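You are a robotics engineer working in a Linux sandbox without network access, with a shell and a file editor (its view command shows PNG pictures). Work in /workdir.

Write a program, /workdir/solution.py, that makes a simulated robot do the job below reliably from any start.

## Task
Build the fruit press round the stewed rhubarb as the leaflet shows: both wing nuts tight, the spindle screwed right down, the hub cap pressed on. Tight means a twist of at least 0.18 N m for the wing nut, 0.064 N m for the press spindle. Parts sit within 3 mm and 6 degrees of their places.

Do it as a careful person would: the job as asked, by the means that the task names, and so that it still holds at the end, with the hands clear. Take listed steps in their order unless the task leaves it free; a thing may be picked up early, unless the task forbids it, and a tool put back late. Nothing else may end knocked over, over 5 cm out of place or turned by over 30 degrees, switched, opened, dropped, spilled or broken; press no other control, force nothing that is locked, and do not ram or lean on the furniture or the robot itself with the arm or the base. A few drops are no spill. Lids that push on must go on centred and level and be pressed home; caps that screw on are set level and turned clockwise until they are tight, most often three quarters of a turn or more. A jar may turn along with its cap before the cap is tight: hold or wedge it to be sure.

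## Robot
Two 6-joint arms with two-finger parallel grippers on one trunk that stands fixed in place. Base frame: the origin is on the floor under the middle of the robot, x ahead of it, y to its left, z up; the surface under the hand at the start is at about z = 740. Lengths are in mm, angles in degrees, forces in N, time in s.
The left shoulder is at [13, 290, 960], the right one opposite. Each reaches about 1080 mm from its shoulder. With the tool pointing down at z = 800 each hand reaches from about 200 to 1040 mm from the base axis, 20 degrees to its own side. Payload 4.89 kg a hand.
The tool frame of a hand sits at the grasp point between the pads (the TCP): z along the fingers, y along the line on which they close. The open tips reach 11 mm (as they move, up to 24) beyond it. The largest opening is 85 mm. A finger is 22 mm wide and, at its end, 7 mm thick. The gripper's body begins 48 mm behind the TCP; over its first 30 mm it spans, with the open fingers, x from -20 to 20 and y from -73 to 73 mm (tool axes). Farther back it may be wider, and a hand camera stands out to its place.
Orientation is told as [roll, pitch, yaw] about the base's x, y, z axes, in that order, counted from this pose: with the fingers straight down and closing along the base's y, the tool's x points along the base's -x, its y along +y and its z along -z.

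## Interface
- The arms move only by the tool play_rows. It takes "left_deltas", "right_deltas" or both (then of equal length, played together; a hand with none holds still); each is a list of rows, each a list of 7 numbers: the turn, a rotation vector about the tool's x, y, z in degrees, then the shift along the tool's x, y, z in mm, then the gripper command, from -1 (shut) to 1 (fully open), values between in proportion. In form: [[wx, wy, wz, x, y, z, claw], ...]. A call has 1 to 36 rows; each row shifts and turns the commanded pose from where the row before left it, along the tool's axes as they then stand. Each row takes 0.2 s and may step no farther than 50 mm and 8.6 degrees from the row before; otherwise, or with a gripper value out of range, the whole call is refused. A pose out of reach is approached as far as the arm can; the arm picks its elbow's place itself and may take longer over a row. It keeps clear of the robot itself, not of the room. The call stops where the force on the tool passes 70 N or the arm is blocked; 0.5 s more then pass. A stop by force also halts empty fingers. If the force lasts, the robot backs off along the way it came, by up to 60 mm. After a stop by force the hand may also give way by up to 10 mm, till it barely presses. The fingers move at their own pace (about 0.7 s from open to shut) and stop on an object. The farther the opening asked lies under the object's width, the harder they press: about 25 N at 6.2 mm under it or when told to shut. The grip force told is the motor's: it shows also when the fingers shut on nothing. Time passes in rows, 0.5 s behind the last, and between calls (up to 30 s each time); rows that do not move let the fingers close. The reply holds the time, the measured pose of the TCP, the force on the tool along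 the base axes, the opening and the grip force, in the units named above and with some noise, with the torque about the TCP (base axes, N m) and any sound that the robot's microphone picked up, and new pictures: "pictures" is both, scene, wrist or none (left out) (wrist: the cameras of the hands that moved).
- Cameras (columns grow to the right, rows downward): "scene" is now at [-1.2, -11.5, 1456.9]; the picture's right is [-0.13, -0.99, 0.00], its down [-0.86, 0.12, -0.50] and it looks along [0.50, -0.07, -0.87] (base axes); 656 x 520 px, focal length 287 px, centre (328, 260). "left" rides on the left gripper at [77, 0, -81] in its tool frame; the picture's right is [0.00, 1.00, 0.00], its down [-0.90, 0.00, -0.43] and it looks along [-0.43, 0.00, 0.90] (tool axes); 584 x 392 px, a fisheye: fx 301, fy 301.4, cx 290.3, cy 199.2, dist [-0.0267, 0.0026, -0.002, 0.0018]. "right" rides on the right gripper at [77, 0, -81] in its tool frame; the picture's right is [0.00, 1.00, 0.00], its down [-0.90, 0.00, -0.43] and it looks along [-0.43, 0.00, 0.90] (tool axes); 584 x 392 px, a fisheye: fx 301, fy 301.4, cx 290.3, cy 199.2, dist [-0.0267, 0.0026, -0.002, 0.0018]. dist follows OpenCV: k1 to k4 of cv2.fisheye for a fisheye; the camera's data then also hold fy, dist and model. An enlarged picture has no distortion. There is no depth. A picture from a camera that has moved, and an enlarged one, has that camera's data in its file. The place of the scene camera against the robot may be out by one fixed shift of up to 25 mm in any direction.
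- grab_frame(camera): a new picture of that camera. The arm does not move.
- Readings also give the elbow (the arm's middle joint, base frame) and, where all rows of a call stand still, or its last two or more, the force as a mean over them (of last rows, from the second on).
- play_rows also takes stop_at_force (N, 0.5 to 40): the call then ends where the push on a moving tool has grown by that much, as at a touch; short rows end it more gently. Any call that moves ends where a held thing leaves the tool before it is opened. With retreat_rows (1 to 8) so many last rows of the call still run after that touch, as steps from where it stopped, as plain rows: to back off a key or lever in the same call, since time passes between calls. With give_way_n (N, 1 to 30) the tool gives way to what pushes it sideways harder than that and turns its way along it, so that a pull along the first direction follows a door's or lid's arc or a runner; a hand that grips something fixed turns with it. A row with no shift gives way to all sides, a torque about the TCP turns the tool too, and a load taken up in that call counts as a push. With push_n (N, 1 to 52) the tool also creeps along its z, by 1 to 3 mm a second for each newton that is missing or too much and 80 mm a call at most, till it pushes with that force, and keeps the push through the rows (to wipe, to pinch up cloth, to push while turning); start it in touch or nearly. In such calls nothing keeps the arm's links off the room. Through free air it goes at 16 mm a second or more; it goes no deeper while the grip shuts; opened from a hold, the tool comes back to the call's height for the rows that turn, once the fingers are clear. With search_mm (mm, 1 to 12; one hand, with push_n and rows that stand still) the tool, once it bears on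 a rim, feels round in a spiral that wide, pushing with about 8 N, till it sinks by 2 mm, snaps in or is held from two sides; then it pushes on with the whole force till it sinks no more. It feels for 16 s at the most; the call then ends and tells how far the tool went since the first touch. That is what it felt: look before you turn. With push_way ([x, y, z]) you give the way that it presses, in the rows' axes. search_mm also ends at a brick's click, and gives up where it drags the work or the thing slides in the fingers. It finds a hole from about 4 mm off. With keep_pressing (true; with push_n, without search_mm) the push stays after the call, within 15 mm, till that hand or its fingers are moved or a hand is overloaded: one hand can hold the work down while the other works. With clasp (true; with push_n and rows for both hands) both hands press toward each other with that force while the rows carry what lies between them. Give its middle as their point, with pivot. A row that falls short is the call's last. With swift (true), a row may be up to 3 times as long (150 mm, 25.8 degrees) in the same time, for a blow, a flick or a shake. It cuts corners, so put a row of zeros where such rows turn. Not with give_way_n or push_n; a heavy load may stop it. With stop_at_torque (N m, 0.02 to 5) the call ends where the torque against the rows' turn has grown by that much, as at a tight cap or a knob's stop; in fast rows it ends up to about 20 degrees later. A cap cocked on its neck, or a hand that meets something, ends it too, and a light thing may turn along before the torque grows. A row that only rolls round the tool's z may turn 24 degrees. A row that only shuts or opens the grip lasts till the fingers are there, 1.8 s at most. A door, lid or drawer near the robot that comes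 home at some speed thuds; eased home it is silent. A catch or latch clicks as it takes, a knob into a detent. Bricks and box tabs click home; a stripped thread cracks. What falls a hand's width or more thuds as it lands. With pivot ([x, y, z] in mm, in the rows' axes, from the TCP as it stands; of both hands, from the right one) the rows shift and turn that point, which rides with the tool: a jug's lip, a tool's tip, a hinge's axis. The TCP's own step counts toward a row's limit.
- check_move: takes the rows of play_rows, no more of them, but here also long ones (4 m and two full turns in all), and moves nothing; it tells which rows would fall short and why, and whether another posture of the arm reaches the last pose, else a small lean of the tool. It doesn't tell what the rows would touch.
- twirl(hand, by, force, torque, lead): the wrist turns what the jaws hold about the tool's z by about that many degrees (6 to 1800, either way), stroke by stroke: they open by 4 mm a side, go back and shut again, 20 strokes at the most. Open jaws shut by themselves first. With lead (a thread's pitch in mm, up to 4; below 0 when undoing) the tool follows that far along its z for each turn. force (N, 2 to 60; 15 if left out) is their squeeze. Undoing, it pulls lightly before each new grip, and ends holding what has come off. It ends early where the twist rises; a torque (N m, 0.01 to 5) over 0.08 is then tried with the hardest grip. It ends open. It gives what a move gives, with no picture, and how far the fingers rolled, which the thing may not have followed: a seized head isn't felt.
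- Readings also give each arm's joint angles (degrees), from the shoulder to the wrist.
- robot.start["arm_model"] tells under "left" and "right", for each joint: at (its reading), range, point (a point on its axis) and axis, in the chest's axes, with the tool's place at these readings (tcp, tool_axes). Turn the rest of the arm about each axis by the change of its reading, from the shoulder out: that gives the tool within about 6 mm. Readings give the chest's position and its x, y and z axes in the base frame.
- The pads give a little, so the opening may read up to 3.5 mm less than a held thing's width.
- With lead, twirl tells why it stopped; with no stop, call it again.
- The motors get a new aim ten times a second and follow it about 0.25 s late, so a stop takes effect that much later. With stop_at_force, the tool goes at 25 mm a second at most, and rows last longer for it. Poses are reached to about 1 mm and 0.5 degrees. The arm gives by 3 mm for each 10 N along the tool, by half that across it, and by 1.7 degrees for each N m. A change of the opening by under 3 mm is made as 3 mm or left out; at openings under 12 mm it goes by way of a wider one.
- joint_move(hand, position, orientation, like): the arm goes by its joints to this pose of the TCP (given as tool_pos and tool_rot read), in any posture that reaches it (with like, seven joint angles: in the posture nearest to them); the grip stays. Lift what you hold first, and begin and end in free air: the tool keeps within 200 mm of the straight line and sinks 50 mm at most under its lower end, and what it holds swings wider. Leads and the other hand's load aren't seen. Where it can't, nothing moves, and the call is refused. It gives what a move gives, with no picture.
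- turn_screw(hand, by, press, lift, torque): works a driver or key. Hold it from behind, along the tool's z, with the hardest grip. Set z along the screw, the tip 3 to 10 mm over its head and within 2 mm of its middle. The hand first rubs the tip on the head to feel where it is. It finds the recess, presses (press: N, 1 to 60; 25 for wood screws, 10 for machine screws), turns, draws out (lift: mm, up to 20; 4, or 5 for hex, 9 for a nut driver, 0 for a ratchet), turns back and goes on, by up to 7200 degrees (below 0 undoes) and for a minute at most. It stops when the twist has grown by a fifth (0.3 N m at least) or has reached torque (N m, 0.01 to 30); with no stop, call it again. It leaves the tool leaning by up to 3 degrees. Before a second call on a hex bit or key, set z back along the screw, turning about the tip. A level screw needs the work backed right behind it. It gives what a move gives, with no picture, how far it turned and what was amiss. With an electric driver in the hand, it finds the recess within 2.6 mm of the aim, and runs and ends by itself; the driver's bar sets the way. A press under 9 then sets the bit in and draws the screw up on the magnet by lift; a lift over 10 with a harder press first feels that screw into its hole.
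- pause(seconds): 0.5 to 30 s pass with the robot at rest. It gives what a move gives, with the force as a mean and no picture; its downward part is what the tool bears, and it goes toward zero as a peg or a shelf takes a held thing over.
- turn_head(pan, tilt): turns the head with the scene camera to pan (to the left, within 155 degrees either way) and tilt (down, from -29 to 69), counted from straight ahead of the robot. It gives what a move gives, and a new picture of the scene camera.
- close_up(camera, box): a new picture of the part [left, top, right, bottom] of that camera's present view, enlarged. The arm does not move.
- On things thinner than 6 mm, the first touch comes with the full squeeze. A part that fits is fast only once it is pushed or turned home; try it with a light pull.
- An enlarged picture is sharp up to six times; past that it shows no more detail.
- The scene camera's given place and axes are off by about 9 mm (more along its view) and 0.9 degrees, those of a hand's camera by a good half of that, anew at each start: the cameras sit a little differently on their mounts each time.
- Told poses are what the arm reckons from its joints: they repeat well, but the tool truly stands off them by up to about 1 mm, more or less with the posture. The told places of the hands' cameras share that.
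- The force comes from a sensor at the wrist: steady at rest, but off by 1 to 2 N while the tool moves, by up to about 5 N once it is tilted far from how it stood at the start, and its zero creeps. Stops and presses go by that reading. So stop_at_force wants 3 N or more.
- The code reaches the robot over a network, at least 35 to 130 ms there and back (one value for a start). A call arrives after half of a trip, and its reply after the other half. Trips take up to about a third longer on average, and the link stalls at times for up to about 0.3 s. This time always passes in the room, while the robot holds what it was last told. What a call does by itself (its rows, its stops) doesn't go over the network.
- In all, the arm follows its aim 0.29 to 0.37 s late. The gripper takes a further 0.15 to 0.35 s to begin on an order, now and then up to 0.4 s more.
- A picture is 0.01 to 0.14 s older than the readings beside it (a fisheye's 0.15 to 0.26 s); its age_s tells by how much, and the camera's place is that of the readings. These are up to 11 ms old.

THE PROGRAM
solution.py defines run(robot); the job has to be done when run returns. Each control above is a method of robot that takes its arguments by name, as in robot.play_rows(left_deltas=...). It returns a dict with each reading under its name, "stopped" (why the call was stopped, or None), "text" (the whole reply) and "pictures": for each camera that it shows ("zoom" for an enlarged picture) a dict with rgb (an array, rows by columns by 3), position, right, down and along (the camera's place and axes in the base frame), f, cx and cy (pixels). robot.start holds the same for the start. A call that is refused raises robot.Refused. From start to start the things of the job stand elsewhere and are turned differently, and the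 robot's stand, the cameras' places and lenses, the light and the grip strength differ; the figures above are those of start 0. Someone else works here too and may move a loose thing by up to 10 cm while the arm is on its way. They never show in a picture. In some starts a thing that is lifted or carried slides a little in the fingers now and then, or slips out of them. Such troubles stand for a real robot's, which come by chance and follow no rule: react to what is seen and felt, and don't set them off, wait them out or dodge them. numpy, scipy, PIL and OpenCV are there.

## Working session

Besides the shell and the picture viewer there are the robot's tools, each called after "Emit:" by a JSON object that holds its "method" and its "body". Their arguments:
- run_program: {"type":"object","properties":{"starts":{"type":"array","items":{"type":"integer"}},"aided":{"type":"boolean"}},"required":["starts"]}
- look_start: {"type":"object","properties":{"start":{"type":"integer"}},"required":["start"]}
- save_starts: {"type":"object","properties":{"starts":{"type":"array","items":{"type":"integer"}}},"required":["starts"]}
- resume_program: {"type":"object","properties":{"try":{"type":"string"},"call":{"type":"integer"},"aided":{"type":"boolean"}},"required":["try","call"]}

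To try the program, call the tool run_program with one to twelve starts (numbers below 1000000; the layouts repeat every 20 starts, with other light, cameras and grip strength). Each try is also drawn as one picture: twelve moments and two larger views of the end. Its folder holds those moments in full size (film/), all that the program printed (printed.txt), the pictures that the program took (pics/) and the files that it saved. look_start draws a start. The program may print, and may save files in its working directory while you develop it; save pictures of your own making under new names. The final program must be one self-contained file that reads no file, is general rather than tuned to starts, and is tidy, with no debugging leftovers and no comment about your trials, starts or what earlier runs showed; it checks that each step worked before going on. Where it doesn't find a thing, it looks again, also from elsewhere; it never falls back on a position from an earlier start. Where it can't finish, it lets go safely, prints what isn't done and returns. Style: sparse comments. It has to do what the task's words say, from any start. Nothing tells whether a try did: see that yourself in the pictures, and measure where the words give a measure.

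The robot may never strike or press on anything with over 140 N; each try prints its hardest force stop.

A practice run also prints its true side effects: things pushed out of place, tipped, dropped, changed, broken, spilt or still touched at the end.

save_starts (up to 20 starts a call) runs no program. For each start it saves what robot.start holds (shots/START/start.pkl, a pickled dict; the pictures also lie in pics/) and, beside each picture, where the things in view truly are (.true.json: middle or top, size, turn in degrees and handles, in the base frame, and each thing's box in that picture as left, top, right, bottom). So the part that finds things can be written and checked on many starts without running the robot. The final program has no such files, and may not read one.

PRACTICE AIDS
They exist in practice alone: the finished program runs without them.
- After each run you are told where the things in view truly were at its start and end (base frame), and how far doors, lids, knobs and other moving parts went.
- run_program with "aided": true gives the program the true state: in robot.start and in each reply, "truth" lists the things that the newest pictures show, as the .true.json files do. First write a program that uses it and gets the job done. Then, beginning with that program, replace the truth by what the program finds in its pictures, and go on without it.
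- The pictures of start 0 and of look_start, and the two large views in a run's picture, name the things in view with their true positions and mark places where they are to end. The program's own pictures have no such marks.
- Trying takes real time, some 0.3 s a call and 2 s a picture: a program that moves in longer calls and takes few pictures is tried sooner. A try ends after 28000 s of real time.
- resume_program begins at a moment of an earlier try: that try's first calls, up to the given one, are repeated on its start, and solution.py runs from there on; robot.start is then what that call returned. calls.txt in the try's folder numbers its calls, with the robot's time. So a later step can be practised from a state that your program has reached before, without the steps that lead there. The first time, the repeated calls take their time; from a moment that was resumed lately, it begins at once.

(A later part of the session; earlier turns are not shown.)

```bash
cd /workdir && cat src/10_geometry.py src/15_arm.py src/20_parts.py
```

```text
"""Builds the fruit press of the leaflet with two arms and their hand cameras."""
import functools
import itertools

import cv2
import numpy as np
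from scipy.spatial.transform import Rotation

UP = np.array([0.0, 0.0, 1.0])
DOWN = np.diag([-1.0, 1.0, -1.0])


# ---------------------------------------------------------------- geometry

def rot(axis, degrees):
    axis = np.eye(3)['xyz'.index(axis)] if isinstance(axis, str) else unit(axis)
    x, y, z = axis
    k = np.array([[0, -z, y], [z, 0, -x], [-y, x, 0]])
    a = np.radians(degrees)
    return np.eye(3) + np.sin(a) * k + (1 - np.cos(a)) * k @ k


def unit(v):
    v = np.asarray(v, float)
    return v / np.maximum(np.linalg.norm(v, axis=-1, keepdims=True), 1e-12)


def pose(p=(0, 0, 0), R=None):
    T = np.eye(4)
    T[:3, 3] = p
    if R is not None:
        T[:3, :3] = R
    return T


def flat(x, y, z, yaw=0.0):
    return pose((x, y, z), rot('z', yaw))


def inv(T):
    return pose(-T[:3, :3].T @ T[:3, 3], T[:3, :3].T)


def apply(T, P):
    return np.asarray(P, float) @ T[:3, :3].T + T[:3, 3]


def spread(T, P):
    """The points as each of the poses (n, 4, 4) carries them."""
    return P @ T[:, :3, :3].transpose(0, 2, 1) + T[:, None, :3, 3]


def shifted(T, d):
    T = np.array(T, float)
    T[..., :3, 3] += d
    return T


def backed(T, distance):
    return T @ pose((0, 0, -distance))


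def apart(A, B):
    """The distance and the angle between two poses."""
    cosine = (np.trace(A[:3, :3].T @ B[:3, :3]) - 1) / 2
    return np.linalg.norm(A[:3, 3] - B[:3, 3]), np.degrees(np.arccos(np.clip(cosine, -1, 1)))


def turned(T, degrees, centre, axis='z'):
    R = rot(axis, degrees)
    return pose(centre + R @ (T[:3, 3] - centre), R @ T[:3, :3])


def rotvec(R):
    return Rotation.from_matrix(R).as_rotvec(degrees=True)


def from_rotvec(v):
    return rot(v, np.linalg.norm(v)) if np.any(v) else np.eye(3)


def angle_between(a, b):
    return np.degrees(np.arccos(np.clip(unit(a) @ unit(b), -1, 1)))


def wrap(a, period=360.0):
    return (a + period / 2) % period - period / 2


def heading(v):
    return np.degrees(np.arctan2(v[1], v[0]))


def yaw_of(T):
    return heading(T[:3, 0])


def tilt_of(T):
    return angle_between(T[:3, 2], UP)


def swing(a, b):
    """The smallest rotation that takes direction a to direction b."""
    axis = np.cross(a, b)
    return rot(axis, angle_between(a, b)) if np.linalg.norm(axis) > 1e-9 else np.eye(3)


def line_samples(a, b, spacing):
    length = np.linalg.norm(b - a)
    n = max(1, int(round(length / spacing)))
    inset = min(0.3, 1.0 / length)
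    s = inset + (1 - 2 * inset) * (np.arange(n) + 0.5) / n
    return a + s[:, None] * (b - a), np.tile((b - a) / length, (n, 1))


class Prism:
    """A convex polygon (anticlockwise, in x and y) drawn out from z0 to z1."""

    def __init__(self, polygon, z0, z1, at=None, drawn=True):
        at = np.eye(4) if at is None else at
        polygon = np.asarray(polygon, float)
        n = len(polygon)
        self.corners = apply(at, np.vstack([np.c_[polygon, np.full(n, z)] for z in (z0, z1)]))
        side = np.roll(polygon, -1, 0) - polygon
        normals = np.vstack([unit(np.c_[side[:, 1], -side[:, 0], np.zeros(n)]), -UP, UP])
        self.normals = normals @ at[:3, :3].T
        self.offsets = np.sum(self.normals * self.corners[list(range(n)) + [0, n]], 1)
        self.lines = [line for i in range(n) for line in (
            (i, (i + 1) % n, i, n), (n + i, n + (i + 1) % n, i, n + 1), (i, n + i, i, (i - 1) % n))]
        self.drawn = drawn

    def distance(self, P):
        return (P @ self.normals.T - self.offsets).max(-1)

    def crossed(self, P, eye):
        height = P @ self.normals.T - self.offsets + 0.2
        rate = (eye - P) @ self.normals.T
        t = -height / np.where(np.abs(rate) < 1e-9, 1e-9, rate)
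        return np.where(rate < 0, t, 0).max(1).clip(0) < np.where(rate >= 0, t, 1).min(1).clip(None, 1)

    def edges(self, eye, spacing):
        facing = self.normals @ eye > self.offsets
        for a, b, f, g in self.lines:
            sharp = self.normals[f] @ self.normals[g] < 0.5
            if facing[f] != facing[g] or (facing[f] and sharp):
                yield line_samples(self.corners[a], self.corners[b], spacing)


def box(x, y, z0, z1, at=None, drawn=True):
    return Prism([(x[0], y[0]), (x[1], y[0]), (x[1], y[1]), (x[0], y[1])], z0, z1, at, drawn)


class Tube:
    """A cylinder along z, with or without a bore; marks are further (radius, z) circles on it."""

    def __init__(self, radius, z0, z1, bore=0.0, xy=(0, 0), marks=(), drawn=True):
        self.radius, self.bore, self.z0, self.z1 = radius, bore, z0, z1
        self.origin = np.array([*xy, 0.0])
        self.circles = [(r, z) for r in (radius, bore) if r for z in (z0, z1)] + list(marks)
        a = np.arange(16) * np.pi / 8
        ring = radius * np.c_[np.cos(a), np.sin(a)]
        self.corners = np.vstack([np.c_[ring, np.full(16, z)] for z in (z0, z1)]) + self.origin
        self.drawn = drawn

    def distance(self, P):
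        r = np.linalg.norm((P - self.origin)[..., :2], axis=-1)
        across = np.maximum(r - self.radius, self.bore - r if self.bore else -np.inf)
        along = np.maximum(self.z0 - P[..., 2], P[..., 2] - self.z1)
        return np.hypot(across.clip(0), along.clip(0)) + np.maximum(across, along).clip(None, 0)

    def crossed(self, P, eye):
        ray, P = eye - P, P - self.origin
        a = np.sum(ray[:, :2] ** 2, 1) + 1e-9
        b = np.sum(ray[:, :2] * P[:, :2], 1) / a

        def within(radius):
            half = np.sqrt((b * b - (np.sum(P[:, :2] ** 2, 1) - radius ** 2) / a).clip(0))
            return -b - half, -b + half

        rise = np.where(np.abs(ray[:, 2]) < 1e-9, 1e-9, ray[:, 2])
        ends = np.sort([(self.z0 + 0.2 - P[:, 2]) / rise, (self.z1 - 0.2 - P[:, 2]) / rise], 0)
        enter, leave = within(self.radius - 0.2)
        enter, leave = np.maximum(enter, ends[0]).clip(0), np.minimum(leave, ends[1]).clip(None, 1)
        if not self.bore:
            return enter < leave
        hollow = within(self.bore + 0.2)
        return (enter < leave) & ((enter < hollow[0]) | (leave > hollow[1]))

    def edges(self, eye, spacing):
        for radius, z in self.circles:
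            yield circle_samples(self.origin + z * UP, radius, spacing)
        eye = eye - self.origin
        reach = np.hypot(eye[0], eye[1])
        if reach > self.radius + 1 and self.z1 - self.z0 > 3:
            for sign in (-1, 1):
                a = np.arctan2(eye[1], eye[0]) + sign * np.arccos(self.radius / reach)
                foot = self.origin + self.radius * np.array([np.cos(a), np.sin(a), 0])
                yield line_samples(foot + self.z0 * UP, foot + self.z1 * UP, spacing)


class Ring(Tube):
    """A torus round z."""

    def __init__(self, radius, z, girth):
        super().__init__(radius + 0.7 * girth, z - 0.7 * girth, z + 0.7 * girth, radius - 0.7 * girth)
        self.core, self.girth = (z * UP, radius), girth
        self.corners = Tube(radius + girth, max(0, z - girth), z + girth).corners

    def edges(self, eye, spacing):
        P, tangent = circle_samples(*self.core, spacing)
        aside = self.girth * unit(np.cross(tangent, eye - P))
        return [(P + aside, tangent), (P - aside, tangent)]


def circle_samples(centre, radius, spacing):
    n = max(16, int(2 * np.pi * radius / spacing))
    a = 2 * np.pi * np.arange(n) / n
    c, s, o = np.cos(a), np.sin(a), np.zeros(n)
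    return centre + radius * np.c_[c, s, o], np.c_[-s, c, o]


class Shape:
    """Solids, and circles (x, y, z, radius) that show on them."""

    def __init__(self, solids, circles=(), spacing=1.5):
        self.solids, self.circles, self.spacing = solids, circles, spacing
        self.corners = np.vstack([s.corners for s in solids])
        self.middle = (self.corners.min(0) + self.corners.max(0)) / 2
        self.reach = np.linalg.norm(self.corners - self.middle, axis=1).max()

    def filling(self, step):
        spans = [np.arange(a + step / 2, b, step) for a, b in zip(self.corners.min(0), self.corners.max(0))]
        P = np.stack(np.meshgrid(*spans), -1).reshape(-1, 3)
        return P[self.distance(P) < 0] if len(P) else P

    def cloud(self):
        return np.vstack([self.corners, self.filling(max(4.0, self.reach / 10))])

    def inside(self):
        return self.filling(max(1.5, self.reach / 25))

    def distance(self, P):
        return np.min([s.distance(P) for s in self.solids], 0)

    def hides(self, P, eye):
        ray = unit(eye - P)
        near = np.linalg.norm(np.cross(self.middle - P, ray), axis=1) < self.reach
        hidden = np.zeros(len(P), bool)
        if near.any():
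            hidden[near] = np.any([s.crossed(P[near], eye) for s in self.solids], 0)
        return hidden

    def edges(self, eye):
        """Points and tangents of the edges that an eye sees."""
        found = [e for s in self.solids if s.drawn for e in s.edges(eye, self.spacing)]
        found += [circle_samples(np.array(c[:3], float), c[3], self.spacing) for c in self.circles]
        P, tangent = np.vstack([e[0] for e in found]), np.vstack([e[1] for e in found])
        seen = ~self.hides(P, eye)
        return P[seen], tangent[seen]


# ---------------------------------------------------------------- the arms' build

SIDE = {'left': 1, 'right': -1}
LENS = np.array([77.0, 0.0, -81.0])
GAZE = np.array([-0.4307, 0.0, 0.9024])
UPPER_ARM, FOREARM, WRIST_OFFSET, WRIST_LINK, TOOL_LENGTH = 425.0, 392.0, 134.0, 100.0, 242.0
JOINT_RANGE = np.array([[-170, 170], [-95, 112], [15, 156], [-66, 273], [30, 150], [-170, 170]])


def arm_base(hand):
    return np.array([60.0, 420.0 * SIDE[hand], 960.0])


def solve_arm(hand, T):
    """Joint angles and link points for tool poses (n, 4, 4); nan where they are out of reach."""
    s, base = SIDE[hand], arm_base(hand)
    x, z = T[:, :3, 0], T[:, :3, 2]
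    wrist = T[:, :3, 3] - TOOL_LENGTH * z
    d = wrist - base
    with np.errstate(invalid='ignore'):
        pan = np.arctan2(d[:, 1], d[:, 0]) + s * np.arcsin(WRIST_OFFSET / np.hypot(d[:, 0], d[:, 1]))
        ahead = np.c_[np.cos(pan), np.sin(pan), 0 * pan]
        across = np.c_[-np.sin(pan), np.cos(pan), 0 * pan]
        link = unit(np.cross(z, across))
        knuckle = wrist - WRIST_LINK * link
        out, up = np.sum((knuckle - base) * ahead, 1), knuckle[:, 2] - base[2]
        bend = np.arccos((out ** 2 + up ** 2 - UPPER_ARM ** 2 - FOREARM ** 2) / (2 * UPPER_ARM * FOREARM))
    lift = np.arctan2(out, up) - np.arctan2(FOREARM * np.sin(bend), UPPER_ARM + FOREARM * np.cos(bend))
    droop = np.arctan2(-link[:, 2], np.sum(link * ahead, 1))
    sway = np.pi / 2 + s * np.arcsin(np.sum(z * across, 1).clip(-1, 1))
    roll = -s * np.arctan2(np.sum(np.cross(-link, x) * z, 1), -np.sum(link * x, 1))
    q = np.degrees(np.c_[-s * pan, lift, bend, lift + bend - droop, sway, roll])
    elbow = base + UPPER_ARM * (np.sin(lift)[:, None] * ahead + np.cos(lift)[:, None] * UP)
    inward = -s * WRIST_OFFSET * across
    points = dict(shoulder=base + inward, upper_elbow=elbow + inward, elbow=elbow,
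                  forearm_end=knuckle - inward, knuckle=knuckle, wrist=wrist)
    return q, points


def tool_pose(hand, q):
    """The tool's pose at these joint angles."""
    s = SIDE[hand]
    droop, pan = q[1] + q[2] - q[3], rot('z', -s * q[0])
    wrist = (UPPER_ARM * rot('y', q[1])[:, 2] + FOREARM * rot('y', q[1] + q[2])[:, 2]
             + WRIST_LINK * rot('y', droop)[:, 0] - (0, s * WRIST_OFFSET, 0))
    R = pan @ rot('y', droop) @ rot('x', s * (q[4] - 90)) @ rot('z', s * q[5]) @ DOWN
    return pose(arm_base(hand) + pan @ wrist + TOOL_LENGTH * R[:, 2], R)


def segment_distance(P, a, b):
    ab = b - a
    t = (np.sum((P - a) * ab, -1) / np.sum(ab * ab, -1)).clip(0, 1)
    return np.linalg.norm(P - a - t[..., None] * ab, axis=-1)


def within_reach(hand, T, slack=0.0):
    """Which of the tool poses the arm takes without meeting a joint's end or its own upper arm."""
    q, points = solve_arm(hand, T)
    fine = np.all((q >= JOINT_RANGE[:, 0] - slack) & (q <= JOINT_RANGE[:, 1] + slack), 1)
    for P, room in ((points['wrist'], 235), (T[:, :3, 3], 170), (T[:, :3, 3] + T[:, :3, :3] @ LENS, 125)):
        fine &= segment_distance(P, points['shoulder'], points['upper_elbow']) > room - 3 * slack
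    return fine


@functools.lru_cache(None)
def hand_spheres(opening):
    """The gripper and its camera as spheres (x, y, z, radius) in the tool's frame."""
    y, z = opening / 2, reach_of_tips(opening)
    knuckle = np.array([52 + opening / 12, -65 - opening / 3.5])
    finger = [(x, y + 3.5, z - back, 3.5) for x in (-7.5, 0, 7.5) for back in (3.5, 9, 15, 22, 30)]
    finger += [(x, y + out, z - 0.5, 0.5) for x in (-10.5, 10.5) for out in (0.5, 6.5)]
    finger += [(x, y + out, z - back, 8) for x in (-6, 6) for out, back in ((7, 33), (15, 43), (24, 52))]
    finger += [(x, *point, 14) for x in (-8, 8) for point in (knuckle, (knuckle + (y + 20, z - 56)) / 2)]
    body = [(0, side, -67, 21) for side in (-20, 0, 20)] + [(0, 0, -back, 43) for back in (100, 130, 160)]
    body += [(-45, side, -back, 24) for side in (-15, 15) for back in (95, 120)]
    body += [(55, 0, -100, 22), (84, -10, -88, 22), (84, 10, -88, 22)]
    return np.array(finger + [(x, -y, z, r) for x, y, z, r in finger] + body)


def arm_spheres(hand, T, opening):
    """Middles (n, m, 3) and radii of spheres that cover the hand, the wrist and the forearm."""
    local, p = hand_spheres(round(opening)), solve_arm(hand, T)[1]
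    links = [(p['wrist'] + 45 * T[:, :3, 2], 48), (p['wrist'], 62), ((p['wrist'] + p['knuckle']) / 2, 50),
             (p['knuckle'], 62), ((p['knuckle'] + p['forearm_end']) / 2, 50), (p['forearm_end'], 62)]
    links += [(p['forearm_end'] + share * (p['elbow'] - p['forearm_end']), 55) for share in (0.2, 0.4, 0.6)]
    middles = np.concatenate([spread(T, local[:, :3]), np.stack([P for P, _ in links], 1)], 1)
    return middles, np.r_[local[:, 3], [radius for _, radius in links]]


# ---------------------------------------------------------------- the parts, as measured on the kit

TABLE_HEIGHT, MAT_THICKNESS = 740.0, 9.0
PLATE_TOP, PAN_FLOOR, RHUBARB, SHOULDER, STUD_TOP = 24.0, 28.0, 73.0, 126.0, 181.5
POST, BLOCK_OFFSET = 100.0, 20.0
UPRIGHT, LYING, FLIPPED = np.eye(3), rot('x', 90), rot('x', 180)
ROUND = 0


def arc(radius, angles):
    return radius * np.c_[np.cos(np.radians(angles)), np.sin(np.radians(angles))]


def spun(degrees):
    return pose(R=rot('z', degrees))


class Pinch:
    """A place for the pads: its middle, the headings on which they may close, and how deep the tips go.

    A rough one serves only to move the part to a better place.
    """

    def __init__(self, middle, headings, width, depths, cost=0.0, leans=(0, 12, 24, 36, 48, 60), rough=False):
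        self.middle, self.headings, self.width = np.array(middle, float), headings, width
        self.depths, self.cost, self.leans, self.rough = depths, cost, leans, rough


ANY = range(0, 180, 15)


class Kind:
    """A sort of part. period: its symmetry about z; rests: how it may be found lying."""

    def __init__(self, name, colour, shape, period=ROUND, pinches=(), rests=(UPRIGHT,), reversible=False):
        self.name, self.colour, self.shape, self.period = name, colour, shape, period
        self.pinches, self.rests, self.reversible = pinches, rests, reversible

    def resting(self, R, xy, ground):
        """The pose with this orientation, its middle over xy and its lowest point on the ground."""
        middle = R @ self.shape.middle
        return pose((*(xy - middle[:2]), ground - (self.shape.corners @ R[2]).min()), R)

    def turns(self, rest, step):
        """The orientations that look different while it lies that way."""
        span = self.period if abs(rest[2, 2]) > 0.9 else 180 if self.reversible else 360
        n = max(1, int(np.ceil(span / step)))
        return [rot('z', span * i / n) @ rest for i in range(n)]

    def flipped(self, T):
        return T @ turned(np.eye(4), 180, self.shape.middle, 'x')

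    def likenesses(self, T, step=15):
        """The poses in which the part looks as it does at T."""
        ways = [T, self.flipped(T)] if self.reversible else [T]
        return np.array([way @ spun(a) for way in ways for a in range(0, 360, self.period or step)])


def wall_pinches(radius, z, width, depth, step):
    return [Pinch((*arc(radius, a)[0], z), [a], width, [depth], leans=(0, 12)) for a in range(0, 360, step)]


def bar_pinches(y, z, width, depths, offset):
    return [Pinch((x, y, z), [90], width, depths, abs(x)) for x in (0, -offset, offset)]


WING = [(7.5, 1.3), (15.4, 4.1), (20.8, 13.1), (20, 21.6), (14.6, 21.7), (7.5, 11.4)]

MAT = Kind('mat', 'blue', Shape([box((-410.4, 410.4), (-163.8, 163.8), -MAT_THICKNESS, 0)], spacing=6), 180)
LEAFLET = Kind('leaflet', 'grey', Shape([box((-219, 219), (0, 310), -2, 0, pose(R=rot('x', 53)))], spacing=6), 360)
EASEL = Kind('room round the leaflet', None, Shape(
    [Prism([(-16, 0), (260, 0), (200, 260), (178, 260)], -234, 234, pose(R=rot('z', 90) @ LYING))]))
BASE = Kind('base', 'red', Shape(
    [box((-120, 120), (-85, 85), 3, 19.5), box((-115, 115), (-80, 80), 0, PLATE_TOP, drawn=False)]
    + [box((75, 88), (-3, 3), PLATE_TOP, 32, spun(a), drawn=False) for a in range(45, 360, 90)]
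    + [tube for x in (-POST, POST) for tube in (
        Tube(12, PLATE_TOP, 28.7, xy=(x, 0), drawn=False), Tube(7.5, 19, 122, xy=(x, 0)),
        Tube(8, 120, 125.6, xy=(x, 0), drawn=False), Tube(3.8, 125, 179.3, xy=(x, 0)))],
    [(x, 0, z, r) for x in (-POST, POST) for z, r in ((28.7, 12), (125.6, 8))], 2.5), 180)
STAND = Kind('spindle stand', 'wood', Shape([box((-20, 20), (-20, 20), 0, 32)], [(0, 0, 32, 7.7)]), 90)
REST = Kind('washer rest', 'wood', Shape([box((-22, 22), (-5, 5), 0, 8)], spacing=1), 180)
PAN = Kind('juice pan', 'grey', Shape(
    [Tube(74.3, 0, 24, 71), Tube(71, 0, 4, drawn=False)]
    + [box((56.5, 60), (-3.5, 3.5), 4, 10, spun(a)) for a in range(0, 360, 60)], spacing=2),
    60, wall_pinches(72.6, 16, 4, 8, 30))
BASKET = Kind('basket', 'warm', Shape(
    [box((48.5, 55.2), (-6.7, 6.7), 0, 75, spun(a)) for a in range(0, 360, 20)]
    + [Tube(48.5, 0, 45, drawn=False)], spacing=4), 20, wall_pinches(51.8, 62, 6.5, 11, 20))
BOARD = Kind('half-round board', 'wood', Shape(
    [Prism(arc(46, np.linspace(1.3, 178.7, 13)), 0, 12), box((-32.7, 32.7), (13, 27), 12, 31)], spacing=2),
    360, bar_pinches(20, 23, 14, (7, 5, 3), 12))
BLOCK = Kind('pressing block', 'brown', Shape([box((-40, 40), (-10, 10), 0, 20)]),
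             180, bar_pinches(0, 11, 20, (7, 5, 3), 15))
PAD = Kind('pressure pad', 'black', Shape([Tube(29, 0, 14, marks=[(8, 14)])]),
           ROUND, [Pinch((0, 0, 7), ANY, 58, (4.5, 3, 1.5))])
COLLAR = Kind('spacer collar', 'black', Shape([Tube(11, 0, 24, 5)], spacing=1),
              ROUND, [Pinch((0, 0, 12), ANY, 22, (7, 5, 3))], (UPRIGHT, LYING), True)
BEAM = Kind('cross beam', 'red', Shape(
    [box((-118, 118), (-17, 17), 0, 20)],
    [(0, 0, 20, 13), (0, 0, 20, 7), (POST, 0, 20, 4.7), (-POST, 0, 20, 4.7)], 2),
    180, bar_pinches(0, 11, 34, (7, 5, 3), 15))
WASHER = Kind('washer', 'mirror', Shape([Tube(12, 0, 3, 4.7)], spacing=1),
              ROUND, [Pinch((0, 0, 1.5), ANY, 24, (2.3, 1.2), leans=[0])], reversible=True)
NUT = Kind('wing nut', 'gold', Shape(
    [Tube(8.25, 0, 12.2, 5)] + [Prism(WING, -1.6, 1.6, pose(R=rot('z', a) @ LYING)) for a in (0, 180)], spacing=1),
    180, [Pinch((0, 0, 17), [0], 41.5, (8.5, 7.5, 6, 4.5, 3), leans=(0, 12, 24))], (UPRIGHT, LYING, rot('x', 127)))
SPINDLE = Kind('spindle', 'mirror', Shape(
    [Tube(3.5, 0, 14), Tube(6.2, 14, 48), Tube(15, 48, 64), Tube(4.5, 64, 96)], spacing=1),
    ROUND, [Pinch((0, 0, 56), ANY, 30, (7, 5, 3)), Pinch((0, 0, 34), ANY, 12, (6, 4), 20, (0, 24), True),
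            Pinch((0, 0, 78), ANY, 9, (6, 4), 40, (0, 24), True)], (UPRIGHT, LYING))
WHEEL = Kind('hand wheel', 'black', Shape(
    [Tube(13, 0, 22, 5.3), Ring(39.7, 3, 4.5)]
    + [box((13, 35.5), (-2.9, 2.9), 2.2, 7.6, spun(a)) for a in range(0, 360, 60)]),
    60, [Pinch((0, 0, 16), ANY, 26, (6, 4.5, 3), leans=(0, 12, 24))])
CAP = Kind('hub cap', 'gold', Shape([Tube(11, 0, 13.4)], spacing=1),
           ROUND, [Pinch((0, 0, 7), ANY, 22, (4.5, 3, 1.5))], (UPRIGHT, LYING))
KIT = {PAN: 1, BASKET: 1, BEAM: 1, WHEEL: 1, PAD: 1, BOARD: 2, BLOCK: 2, STAND: 1, SPINDLE: 1,
       WASHER: 2, CAP: 1, NUT: 2, COLLAR: 2, REST: 2}


class Thing:
    def __init__(self, kind, T):
        self.kind, self.shape, self.T = kind, kind.shape, T
        self.fitted = False

    @property
    def middle(self):
        return apply(self.T, self.shape.middle)

    @property
    def top(self):
        return apply(self.T, self.shape.corners)[:, 2].max()

    @property
    def bottom(self):
        return apply(self.T, self.shape.corners)[:, 2].min()

    def distance(self, P):
        return self.shape.distance(apply(inv(self.T), P))


def reach_of_tips(opening):
    """How far the finger tips stand beyond the TCP: they swing forward as they shut."""
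    return np.sqrt(57.5 ** 2 - (opening / 2 - 5.5) ** 2) - 33


def finger_outline(opening):
    """One finger as convex polygons in the tool's y and z, each with its half width."""
    y, z = opening / 2, reach_of_tips(opening)
    knuckle = (55 + opening / 12, -63 - opening / 3.5)
    return [([(y, z), (y, z - 38), (y + 7, z - 38), (y + 7, z)], 11),
            ([(y + 7, z - 18), (y + 7, z - 50), (y + 32, z - 52), (y + 14, z - 34)], 13.5),
            ([(y + 2, z - 40), (6, -80), (knuckle[0] + 7, knuckle[1] - 8), (knuckle[0] + 7, knuckle[1] + 4),
              (y + 32, z - 48)], 19.5)]


@functools.lru_cache(None)
def fingers(opening):
    side_view = np.array([[0.0, 0, 1], [1, 0, 0], [0, 1, 0]])
    solids = [Prism(polygon, -half, half, pose(R=rot('z', a) @ side_view))
              for a in (0, 180) for polygon, half in finger_outline(opening)]
    return Shape(solids + [box((-20, 20), (-30, 30), -80, -48), Tube(38, -150, -70)])
```

```bash
cd /workdir && cat src/30_vision.py src/35_detect.py src/36_scene.py src/40_bench.py
```

```text
# ---------------------------------------------------------------- seeing

class View:
    """A picture, with the (shape, pose) pairs that may hide things in it. The mount applies on every use."""

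    def __init__(self, picture, tool, mount, gripper=()):
        self.rgb = picture['rgb']
        self.image = cv2.GaussianBlur(self.rgb.astype(np.float32), (0, 0), 0.9)
        self.tool, self.mount, self.gripper, self.blockers = tool, mount, list(gripper), []
        u, _, vt = np.linalg.svd(np.c_[picture['right'], picture['down'], picture['along']])
        self.in_tool = inv(tool) @ pose(picture['position'], u @ vt)
        self.f = np.array([picture['f'], picture.get('fy', picture['f'])])
        self.centre = np.array([picture['cx'], picture['cy']]) - 0.5
        self.dist = picture['dist'] if picture.get('model') == 'fisheye' else None
        self.size = np.array(self.rgb.shape[1::-1])
        self.charts = {}

    @property
    def frame(self):
        return self.tool @ self.mount @ self.in_tool

    @property
    def eye(self):
        return self.frame[:3, 3]

    def project(self, P):
        c = apply(inv(self.frame), P)
        if self.dist is None:
            return self.centre + self.f * c[..., :2] / c[..., 2:].clip(1e-3)
        r = np.linalg.norm(c[..., :2], axis=-1, keepdims=True).clip(1e-9)
        theta = np.arctan2(r, c[..., 2:])
        bent = theta * (1 + sum(k * theta ** (2 * i + 2) for i, k in enumerate(self.dist)))
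        return self.centre + self.f * c[..., :2] / r * bent

    def scale(self, p):
        """Pixels to a millimetre at the point p."""
        return self.f[0] / np.linalg.norm(p - self.eye)

    def shows(self, P, margin=3):
        uv = self.project(P)
        seen = np.all((uv > margin) & (uv < self.size - 1 - margin), 1)
        for shape, T in self.gripper + self.blockers:
            back = inv(T)
            seen[seen] = ~shape.hides(apply(back, P[seen]), apply(back, self.eye))
        return seen

    def sample(self, uv, image=None):
        uv = np.asarray(uv, np.float32)
        grid = uv if uv.ndim == 3 else uv[None]
        image = self.image if image is None else image
        out = cv2.remap(image, grid[..., 0], grid[..., 1], cv2.INTER_LINEAR, borderMode=cv2.BORDER_REPLICATE)
        return out if uv.ndim == 3 else out[0]

    def outline(self, shape, T):
        """Visible edge points, their pixels, normals, and the pixels moved along these for each mm."""
        P, tangent = shape.edges(apply(inv(T), self.eye))
        P, tangent = apply(T, P), tangent @ T[:3, :3].T
        uv = self.project(P)
        slope = np.stack([self.project(P + 0.1 * e) - uv for e in np.eye(3)], -1) / 0.1
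        along = np.einsum('nij,nj->ni', slope, tangent)
        keep = self.shows(P) & (np.linalg.norm(along, axis=1) > 0.25 * self.scale(T[:3, 3]))
        normal = unit(along[keep][:, ::-1] * [1, -1])
        return P[keep], uv[keep], normal, slope[keep]

    def edge_offsets(self, uv, normal, reach):
        """How far along each normal the likeliest edge lies, and how clear it is (0 to 1)."""
        step = max(1.0, reach / 10)
        n = int(np.ceil(reach / step)) + 2
        s = np.arange(-n, n + 1) * step
        along = normal[:, ::-1] * [1, -1]
        line = uv[:, None] + s[None, :, None] * normal[:, None]
        profile = np.mean([self.sample(line + k * along[:, None]) for k in (-3, -1.5, 0, 1.5, 3)], 0)
        level = profile.mean(2)
        rise = np.linalg.norm(profile[:, 2:] - profile[:, :-2], axis=2) / (level[:, 1:-1] + 40)
        left, mid, right = rise[:, :-2], rise[:, 1:-1], rise[:, 2:]
        clear = ((mid - 0.025) / (mid + 0.06)).clip(0) * (mid >= left) * (mid > right)
        best = np.argmax(clear * np.exp(-0.5 * (s[2:-2] / (0.7 * reach)) ** 2), 1)
        i = np.arange(len(uv))
        a, b, c = left[i, best], mid[i, best], right[i, best]
        between = (0.5 * (a - c) / np.minimum(a - 2 * b + c, -1e-9)).clip(-0.5, 0.5)
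        return s[2:-2][best] + step * between, clear[i, best]

    def edges_met(self, shape, T, shifts, blur):
        """For each shift and outline point, how strong an edge runs there (0 to 1); blur in mm."""
        sigma = max(1.0, round(2 * blur * self.scale(T[:3, 3])) / 2)
        if sigma not in self.charts:
            image = cv2.GaussianBlur(self.image, (0, 0), sigma)
            gain = sigma / (image.mean(2, keepdims=True) + 40) / 8
            gx, gy = cv2.Sobel(image, -1, 1, 0) * gain, cv2.Sobel(image, -1, 0, 1) * gain
            self.charts[sigma] = np.dstack([(gx * gx).sum(2), 2 * (gx * gy).sum(2), (gy * gy).sum(2)])
        _, uv, normal, slope = (a[::len(a) // 200 + 1] for a in self.outline(shape, T))
        if len(uv) == 0:
            return np.zeros((len(shifts), 0))
        t = self.sample(uv + (slope @ shifts.T).transpose(2, 0, 1), self.charts[sigma])
        nx, ny = normal.T.astype(np.float32)
        across = t[..., 0] * nx * nx + t[..., 1] * nx * ny + t[..., 2] * ny * ny
        strength = np.sqrt((2.5 * across - 1.5 * (t[..., 0] + t[..., 2])).clip(0))
        return strength / (strength + 0.04)


def among(views, things):
    for view in views:
        view.blockers = [(thing.shape, thing.T) for thing in things]
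    return views


def nudged(T, d, centre):
    """T shifted by d[:3] and turned by d[3:] (radians) about a centre."""
    R = from_rotvec(np.degrees(d[3:]))
    return pose(centre + d[:3] + R @ (T[:3, 3] - centre), R @ T[:3, :3])


def edge_terms(view, shape, T, reach):
    """Edge points, mm of edge shift for each mm of their motion, the shifts seen, and weights."""
    P, uv, normal, slope = view.outline(shape, T)
    if len(P) == 0:
        return np.zeros((0, 3)), np.zeros((0, 3)), np.zeros(0), np.zeros(0)
    scale = view.scale(apply(T, shape.middle))
    offset, clear = view.edge_offsets(uv, normal, max(2.0, reach * scale))
    return P, np.einsum('ni,nij->nj', normal, slope) / scale, offset / scale, clear


def robust_step(J, miss, weight, stiffness, strain, reach):
    """Least squares with Cauchy weights, under springs that are already strained."""
    d = np.zeros(J.shape[1])
    for k in range(5):
        width = reach * (0.6, 0.4, 0.3, 0.25, 0.25)[k]
        w = weight / (1 + ((miss - J @ d) / width) ** 2)
        d = np.linalg.solve(J.T @ (J * w[:, None]) + stiffness, J.T @ (w * miss) - stiffness @ strain)
    return d


def fit(views, shape, T, slack, reaches=(2.5, 1.6, 1.0, 0.7), axes=np.eye(3), anchor=None):
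    """Refines a pose on the edges: (support, pose). slack: the shifts (mm) and turns it may take on the axes."""
    anchor = T if anchor is None else anchor
    frame = np.kron(np.eye(2), axes)
    stiffness = frame @ np.diag(np.r_[slack[:3], np.radians(slack[3:])] ** -2.0) @ frame.T
    for reach in reaches:
        centre = apply(T, shape.middle)
        P, pull, miss, weight = map(np.concatenate, zip(*[edge_terms(v, shape, T, reach) for v in views]))
        strain = np.r_[centre - apply(anchor, shape.middle), np.radians(rotvec(T[:3, :3] @ anchor[:3, :3].T))]
        J = np.c_[pull, np.cross(P - centre, pull)]
        T = nudged(T, robust_step(J, miss, weight, stiffness, strain, reach), centre)
    return support(views, shape, T), T


def best_of(scored):
    return max(scored, key=lambda pair: pair[0])


def support(views, shape, T, within=0.5):
    """The share of the visible edges that the pictures bear out."""
    hits = []
    for view in views:
        near = max(within, 1.0 / view.scale(T[:3, 3]))
        _, _, miss, clear = edge_terms(view, shape, T, near * 1.3)
        hits.append((np.abs(miss) < near) * (clear * 3).clip(0, 1))
    hits = np.concatenate(hits)
    return hits.sum() / max(len(hits), 25)


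def search(views, shape, poses, shifts, blur):
    """Each of the poses under the best of the shifts (rows of mm), by the edges met: (score, pose), best first."""
    found = []
    for T in poses:
        met = np.hstack([view.edges_met(shape, T, shifts, blur) for view in views])
        if met.shape[1] >= 10:
            score = met.mean(1)
            found.append((score.max(), shifted(T, shifts[score.argmax()])))
    return sorted(found, key=lambda f: -f[0])


def grid(reach, step, a=(1, 0, 0), b=(0, 1, 0)):
    s = np.arange(-reach, reach + 1e-6, step)
    return np.array([i * np.asarray(a, float) + j * np.asarray(b, float) for i in s for j in s])


def calibrate(mount, sights, reaches=(2.5, 1.6, 1.0, 0.7, 0.6)):
    """Fits a camera's mount, in place, together with the level things [shape, pose, views] it saw."""
    n = len(sights)
    slack = np.r_[np.tile([50, 50, 20, 0.002, 0.002, 1], n), [6, 6, 6], [0.012] * 3]
    for reach in reaches:
        rows = []
        for i, (shape, T, views) in enumerate(sights):
            for view in views:
                P, pull, miss, weight = edge_terms(view, shape, T, reach)
                J = np.zeros((len(P), 6 * n + 6))
                J[:, 6 * i:6 * i + 6] = np.c_[pull, np.cross(P - T[:3, 3], pull)]
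                local, lever = pull @ view.tool[:3, :3], apply(inv(view.tool), P) - LENS
                J[:, -6:] = -np.c_[local, np.cross(lever, local)]
                rows.append((J, miss, weight))
        strain = np.zeros(6 * n + 6)
        strain[-6:] = np.r_[apply(mount, LENS) - LENS, np.radians(rotvec(mount[:3, :3]))]
        for i, (_, T, _) in enumerate(sights):
            strain[6 * i + 3:6 * i + 6] = np.cross(UP, T[:3, 2])
        d = robust_step(*map(np.concatenate, zip(*rows)), np.diag(slack ** -2.0), strain, reach)
        mount[:] = nudged(mount, d[-6:], LENS)
        for i, sight in enumerate(sights):
            sight[1] = nudged(sight[1], d[6 * i:6 * i + 6], sight[1][:3, 3])


MAT_COLOUR = np.array([83.0, 98.0, 120.0])
OPEN = (-999, 999)
COLOURS = {
    'red': ((-20, 11), (0.45, 2), (30, 999)), 'brown': ((5, 27), (0.22, 0.7), (30, 150)),
    'wood': ((21, 39), (0.35, 2), (70, 999)), 'warm': ((-25, 39), (0.25, 2), (30, 999)),
    'gold': ((37, 80), (0.2, 2), (30, 999)), 'blue': ((-170, -120), (0.18, 2), (30, 999)),
    'black': (OPEN, (-1, 0.24), (-99, 95)), 'grey': (OPEN, (-1, 0.19), (55, 999)),
    'mirror': (OPEN, (-1, 0.3), (45, 999))}


def band(x, low, high, soft):
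    return (np.minimum(x - low, high - x) / soft + 0.5).clip(0, 1)


def colour_map(view, colour):
    """How well each pixel has that colour, with the blue mat as the white balance."""
    image = view.image
    blue = image[(image[..., 2] > 1.2 * image[..., 0]) & (image[..., 2] > 35)]
    reference = np.median(blue, 0) if len(blue) > 0.03 * image[..., 0].size else MAT_COLOUR
    h, s, v = cv2.split(cv2.cvtColor((image * MAT_COLOUR / reference).astype(np.float32), cv2.COLOR_RGB2HSV))
    hue, saturation, value = COLOURS[colour]
    match = band(wrap(h), *hue, 6) * band(s, *saturation, 0.1) * band(v, *value, 70 if colour == 'black' else 24)
    if colour == 'gold':
        match = np.maximum(match, band(image[..., 1], 232, 999, 20))
    if colour == 'mirror':
        width = int(40 * view.scale(view.eye * [1, 1, 0] + TABLE_HEIGHT * UP)) * 2 + 1
        surround = cv2.medianBlur(view.rgb, min(width, 255)).astype(np.float32)
        change = np.log((image + 10) / (surround + 10))
        match *= (5 * np.ptp(change, axis=2) + 2 * np.abs(change.mean(2)) - 0.3).clip(0, 1)
    return match.astype(np.float32)


def template(kind, R, cell):
    """A kernel that weighs the part's outline from above against a strip round it."""
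    n = int(kind.shape.reach / cell) + 5
    x, y = np.mgrid[-n:n + 1, -n:n + 1] * cell
    P = np.c_[x.ravel(), y.ravel(), np.full(x.size, -kind.shape.reach)] @ R + kind.shape.middle
    inside = kind.shape.hides(P, kind.shape.middle + 1e4 * R[2]).reshape(x.shape).astype(np.uint8)
    strip = cv2.dilate(inside, np.ones((9, 9))) - cv2.dilate(inside, np.ones((3, 3)))
    return (inside / inside.sum() - strip / strip.sum()).astype(np.float32)


def blobs(views, kind, rest, low, high, z, prior=lambda P: 1):
    """Places between low and high where the colour has the part's outline, best first: (score, orientation, xy)."""
    cell = max(2.0, kind.shape.reach / 35)
    x, y = np.mgrid[low[0]:high[0]:cell, low[1]:high[1]:cell]
    P = np.c_[x.ravel(), y.ravel(), np.full(x.size, z)]
    total, weight = np.zeros(len(P)), np.full(len(P), 1e-6)
    for view in views:
        seen = cv2.erode(view.shows(P).reshape(x.shape).astype(np.uint8), np.ones((3, 3))).ravel() > 0
        if seen.any():
            steep = unit(view.eye - P[seen])[:, 2] ** 6
            uv = view.project(P).reshape(*x.shape, 2)
            if kind.colour not in view.charts:
                view.charts[kind.colour] = colour_map(view, kind.colour)
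            total[seen] += steep * view.sample(uv, view.charts[kind.colour]).ravel()[seen]
            weight[seen] += steep
    chart = (prior(P) * total / weight).reshape(x.shape).astype(np.float32)
    turns = kind.turns(rest, min(20, 600 / kind.shape.reach))
    scores = np.array([cv2.filter2D(chart, -1, template(kind, R, cell)) for R in turns])
    best = scores.max(0)
    while best.max() > 0.12:
        i = np.unravel_index(best.argmax(), best.shape)
        yield best[i], turns[scores[:, i[0], i[1]].argmax()], np.array([x[i], y[i]])
        best[np.hypot(x - x[i], y - y[i]) < max(12, 0.5 * kind.shape.reach)] = 0


def sharpest(views, p):
    """The views that show the point, the steepest and nearest first."""
    return sorted((v for v in views if v.shows(p[None], 10)[0]),
                  key=lambda v: -v.scale(p) * unit(v.eye - p)[2] ** 2)


def settle(views, kind, T, reach, turn):
    """Searches round a rough pose on the edges, then fits it: pairs (support, pose)."""
    shape, middle = kind.shape, apply(T, kind.shape.middle)
    views = (sharpest(views, middle) or views)[:3]
    if tilt_of(T) < 20 and kind.period <= 60:
        turn = kind.period / 2
    yaws = np.arange(-turn, turn + 1, min(4.0, 150 / shape.reach))
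    poses = [turned(T, a, middle) for a in yaws]
    starts = search(views, shape, poses, grid(reach, reach / 8), reach / 12)[:1]
    if starts and len(views) > 1:
        layers = np.vstack([grid(reach, reach / 8) + rise * UP for rise in (-9, -4.5, 4.5, 9)])
        starts += search(views, shape, [starts[0][1]], layers, reach / 12)
    return [fit(views, shape, T, np.array([3, 3, 3, 3, 3, 4.0]), (3, 2, 1.5, 1))
            for score, T in starts if score > 0.9 * starts[0][0]]


def find_base(view):
    """The base in a picture of the scene camera, whose height is known only roughly: (support, pose)."""
    level = TABLE_HEIGHT + MAT_THICKNESS
    fits = [(0.0, None)]
    for _, R, xy in itertools.islice(blobs([view], BASE, UPRIGHT, (180, -600), (1100, 600), level + PLATE_TOP), 2):
        T = BASE.resting(R if R[0, 1] > 0 else rot('z', 180) @ R, xy, level)
        ray = unit(view.eye - T[:3, 3])
        poses = [shifted(T @ spun(a), d * ray) for a in range(-6, 7, 2) for d in range(-45, 46, 15)]
        fits += [fit([view], BASE.shape, T, np.array([20, 20, 20, 0.1, 0.1, 5]), (8, 6, 4, 3))
                 for _, T in search([view], BASE.shape, poses, grid(24, 2), 2)[:3]]
    return best_of(fits)


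def find_mat(view, base):
    middle = base[:2, 3]
    _, R, xy = next(blobs([view], MAT, UPRIGHT, middle - 600, middle + 600, base[2, 3]), (0, UPRIGHT, middle))
    T = pose((*xy, base[2, 3]), R if R[0, 1] > 0 else rot('z', 180) @ R)
    T = search([view], MAT.shape, [T @ spun(a) for a in (-1, 0, 1)], grid(15, 3), 3)[0][1]
    return fit([view], MAT.shape, T, np.array([10, 10, 2, 0.3, 0.3, 3]), (8, 6, 4))


def find_leaflet(view, mat):
    poses = [mat @ flat(x, y, -MAT_THICKNESS, a)
             for x in range(-250, 251, 50) for y in (200, 250, 300) for a in range(-30, 31, 3)]
    return best_of([fit([view], LEAFLET.shape, T, np.array([20, 20, 1, 0.3, 0.3, 5]), (10, 8, 6, 4))
                    for _, T in search([view], LEAFLET.shape, poses, grid(24, 3), 3)[:5]])


# ---------------------------------------------------------------- the bench

class Trouble(Exception):
    """Something went wrong that a new look may mend."""


def slab(x, y, z, T=np.eye(4)):
    return Thing(Kind('room', None, Shape([box(x, y, *z)])), T)


def clearance(points, radii, things):
    """For each set of spheres (n, m, 3), the gap to the nearest of the things, up to 50 mm."""
    gaps = np.full(points.shape[:2], 50.0)
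    radii = np.broadcast_to(radii, gaps.shape)
    for thing in things:
        corners = apply(thing.T, thing.shape.corners)
        outside = np.maximum(corners.min(0) - points, points - corners.max(0)).max(-1)
        near = outside - radii < gaps.min(1, keepdims=True)
        if near.any():
            gaps[near] = np.minimum(gaps[near], thing.distance(points[near]) - radii[near])
    return gaps.min(1)


class Bench:
    """What is known of the table and of the things on it."""

    def __init__(self):
        self.floor = [slab((-300, 1500), (-1500, 1500), (0, TABLE_HEIGHT))]
        self.room = [slab((-300, 165), (-650, 650), (0, 785))]
        self.unseen = [slab((165, 1500), (-1500, 1500), (0, 990))]
        self.things, self.mistakes = [], []
        self.base = self.mat = None

    @property
    def level(self):
        return self.mat.T[2, 3]

    def all_of(self, kind):
        return [thing for thing in self.things if thing.kind is kind]

    def others(self, *left_out):
        return [thing for thing in self.things if thing not in left_out]

    def obstacles(self, *left_out):
        return self.others(*left_out) + self.room + self.unseen

    def ground(self, xy):
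        """The height of what a loose part would rest on there."""
        line = np.c_[np.tile(xy, (220, 1)), self.level + np.arange(-20, 200)]
        carriers = self.floor + [thing for thing in self.things if thing.fitted or thing.kind is REST]
        return line[np.min([thing.distance(line) for thing in carriers], 0) < 0.5, 2].max()

    def trust(self, kind, P):
        """Bright steel is easily mistaken off the blue mat, and the wooden holders stand on it."""
        on_mat = np.all(np.abs(apply(inv(self.mat.T), P)[:, :2]) < MAT.shape.corners.max(0)[:2] - 3, 1)
        return np.where(on_mat, 1, 0 if kind in (STAND, REST) else 0.4 if kind.colour == 'mirror' else 1)

    def clashes(self, kind, T, former=None):
        """Whether the foot of such a part at T would lie inside something else."""
        P = apply(T, kind.shape.inside)
        foot = P[P[:, 2] < P[:, 2].min() + 8]
        return any(np.mean(other.distance(foot) < 1) > 0.2 for other in self.obstacles(former)
                   if {kind, other.kind} not in ({SPINDLE, STAND}, {WASHER, REST}))

    def credit(self, kind, T, former):
        """Low for a pose that floats or is sunk in, or where a near look has found nothing."""
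        P = apply(T, kind.shape.cloud)
        sunk = -min(top.distance(P).min() for top in self.floor)
        afloat = min(other.distance(P).min() for other in self.floor + self.others(former))
        afloat -= REST.shape.corners[:, 2].max() if kind is WASHER else 0
        doubts = sum(k is kind and np.linalg.norm(p - T[:3, 3]) < 20 for k, p in self.mistakes)
        return 0.4 ** doubts / (1 + (max(sunk, afloat, 0) / 7) ** 2)

    def detect(self, views, kind, low, high, count=1, former=None):
        """Likely poses of a part between low and high, the best first: (score, pose)."""
        found, level = [], former.bottom if former else self.level
        for rest in kind.rests:
            height = apply(kind.resting(rest, np.zeros(2), 0), kind.shape.cloud)[:, 2].max()
            spots = blobs(views, kind, rest, low, high, level + max(12, 0.7 * height), lambda P: self.trust(kind, P))
            laid = ((match, kind.resting(R, xy, self.ground(xy))) for match, R, xy in spots)
            for match, T in itertools.islice((x for x in laid if not self.clashes(kind, x[1], former)),
                                             count + (6 if kind is COLLAR else 3)):
                ends = [0] if abs(T[2, 2]) > 0.9 or kind.reversible else [0, 180]
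                for start in [turned(T, a, apply(T, kind.shape.cloud.mean(0))) for a in ends]:
                    found += [(share * np.sqrt(match) * self.credit(kind, T, former), T)
                              for share, T in settle(views, kind, start, 12, 9)]
        return sorted(found, key=lambda f: -f[0])

    def take_stock(self, views):
        """Finds all loose things anew, the large ones first."""
        self.things, self.unseen = [thing for thing in self.things if thing.fitted], []
        self.mat.T = fit(among(views, self.obstacles()), MAT.shape, self.mat.T,
                         np.array([10, 10, 0.05, 0.01, 0.01, 2]), (10, 6, 4, 2))[1]
        corners = apply(self.mat.T, MAT.shape.corners)[:, :2]
        low, high = corners.min(0) - (60, 130), corners.max(0) + (90, 100)
        for kind, count in KIT.items():
            missing = count - len(self.all_of(kind))
            for score, T in self.detect(among(views, self.obstacles()), kind, low, high, missing) if missing else []:
                if score > 0.12 and len(self.all_of(kind)) < count and not self.clashes(kind, T):
                    self.things.append(Thing(kind, T))

    def free_spots(self, thing, count=6):
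        """Places on the mat with room for the thing and the hand, roomy and near ones first."""
        local, limit = grid(400, 25), MAT.shape.corners.max(0)[:2] - thing.shape.reach - 10
        spots = apply(self.mat.T, local[np.all(np.abs(local[:, :2]) < limit, 1)])
        room = clearance(spots[:, None] + 5 * UP, thing.shape.reach, self.obstacles(thing))
        cramped = sum((380 - np.linalg.norm((spots - arm_base(hand))[:, :2], axis=1)).clip(0) for hand in SIDE)
        cost = np.linalg.norm(spots - thing.middle, axis=1) + 3 * cramped - 6 * room
        return [spots[i] for i in np.argsort(cost) if room[i] > 12][:count]
```

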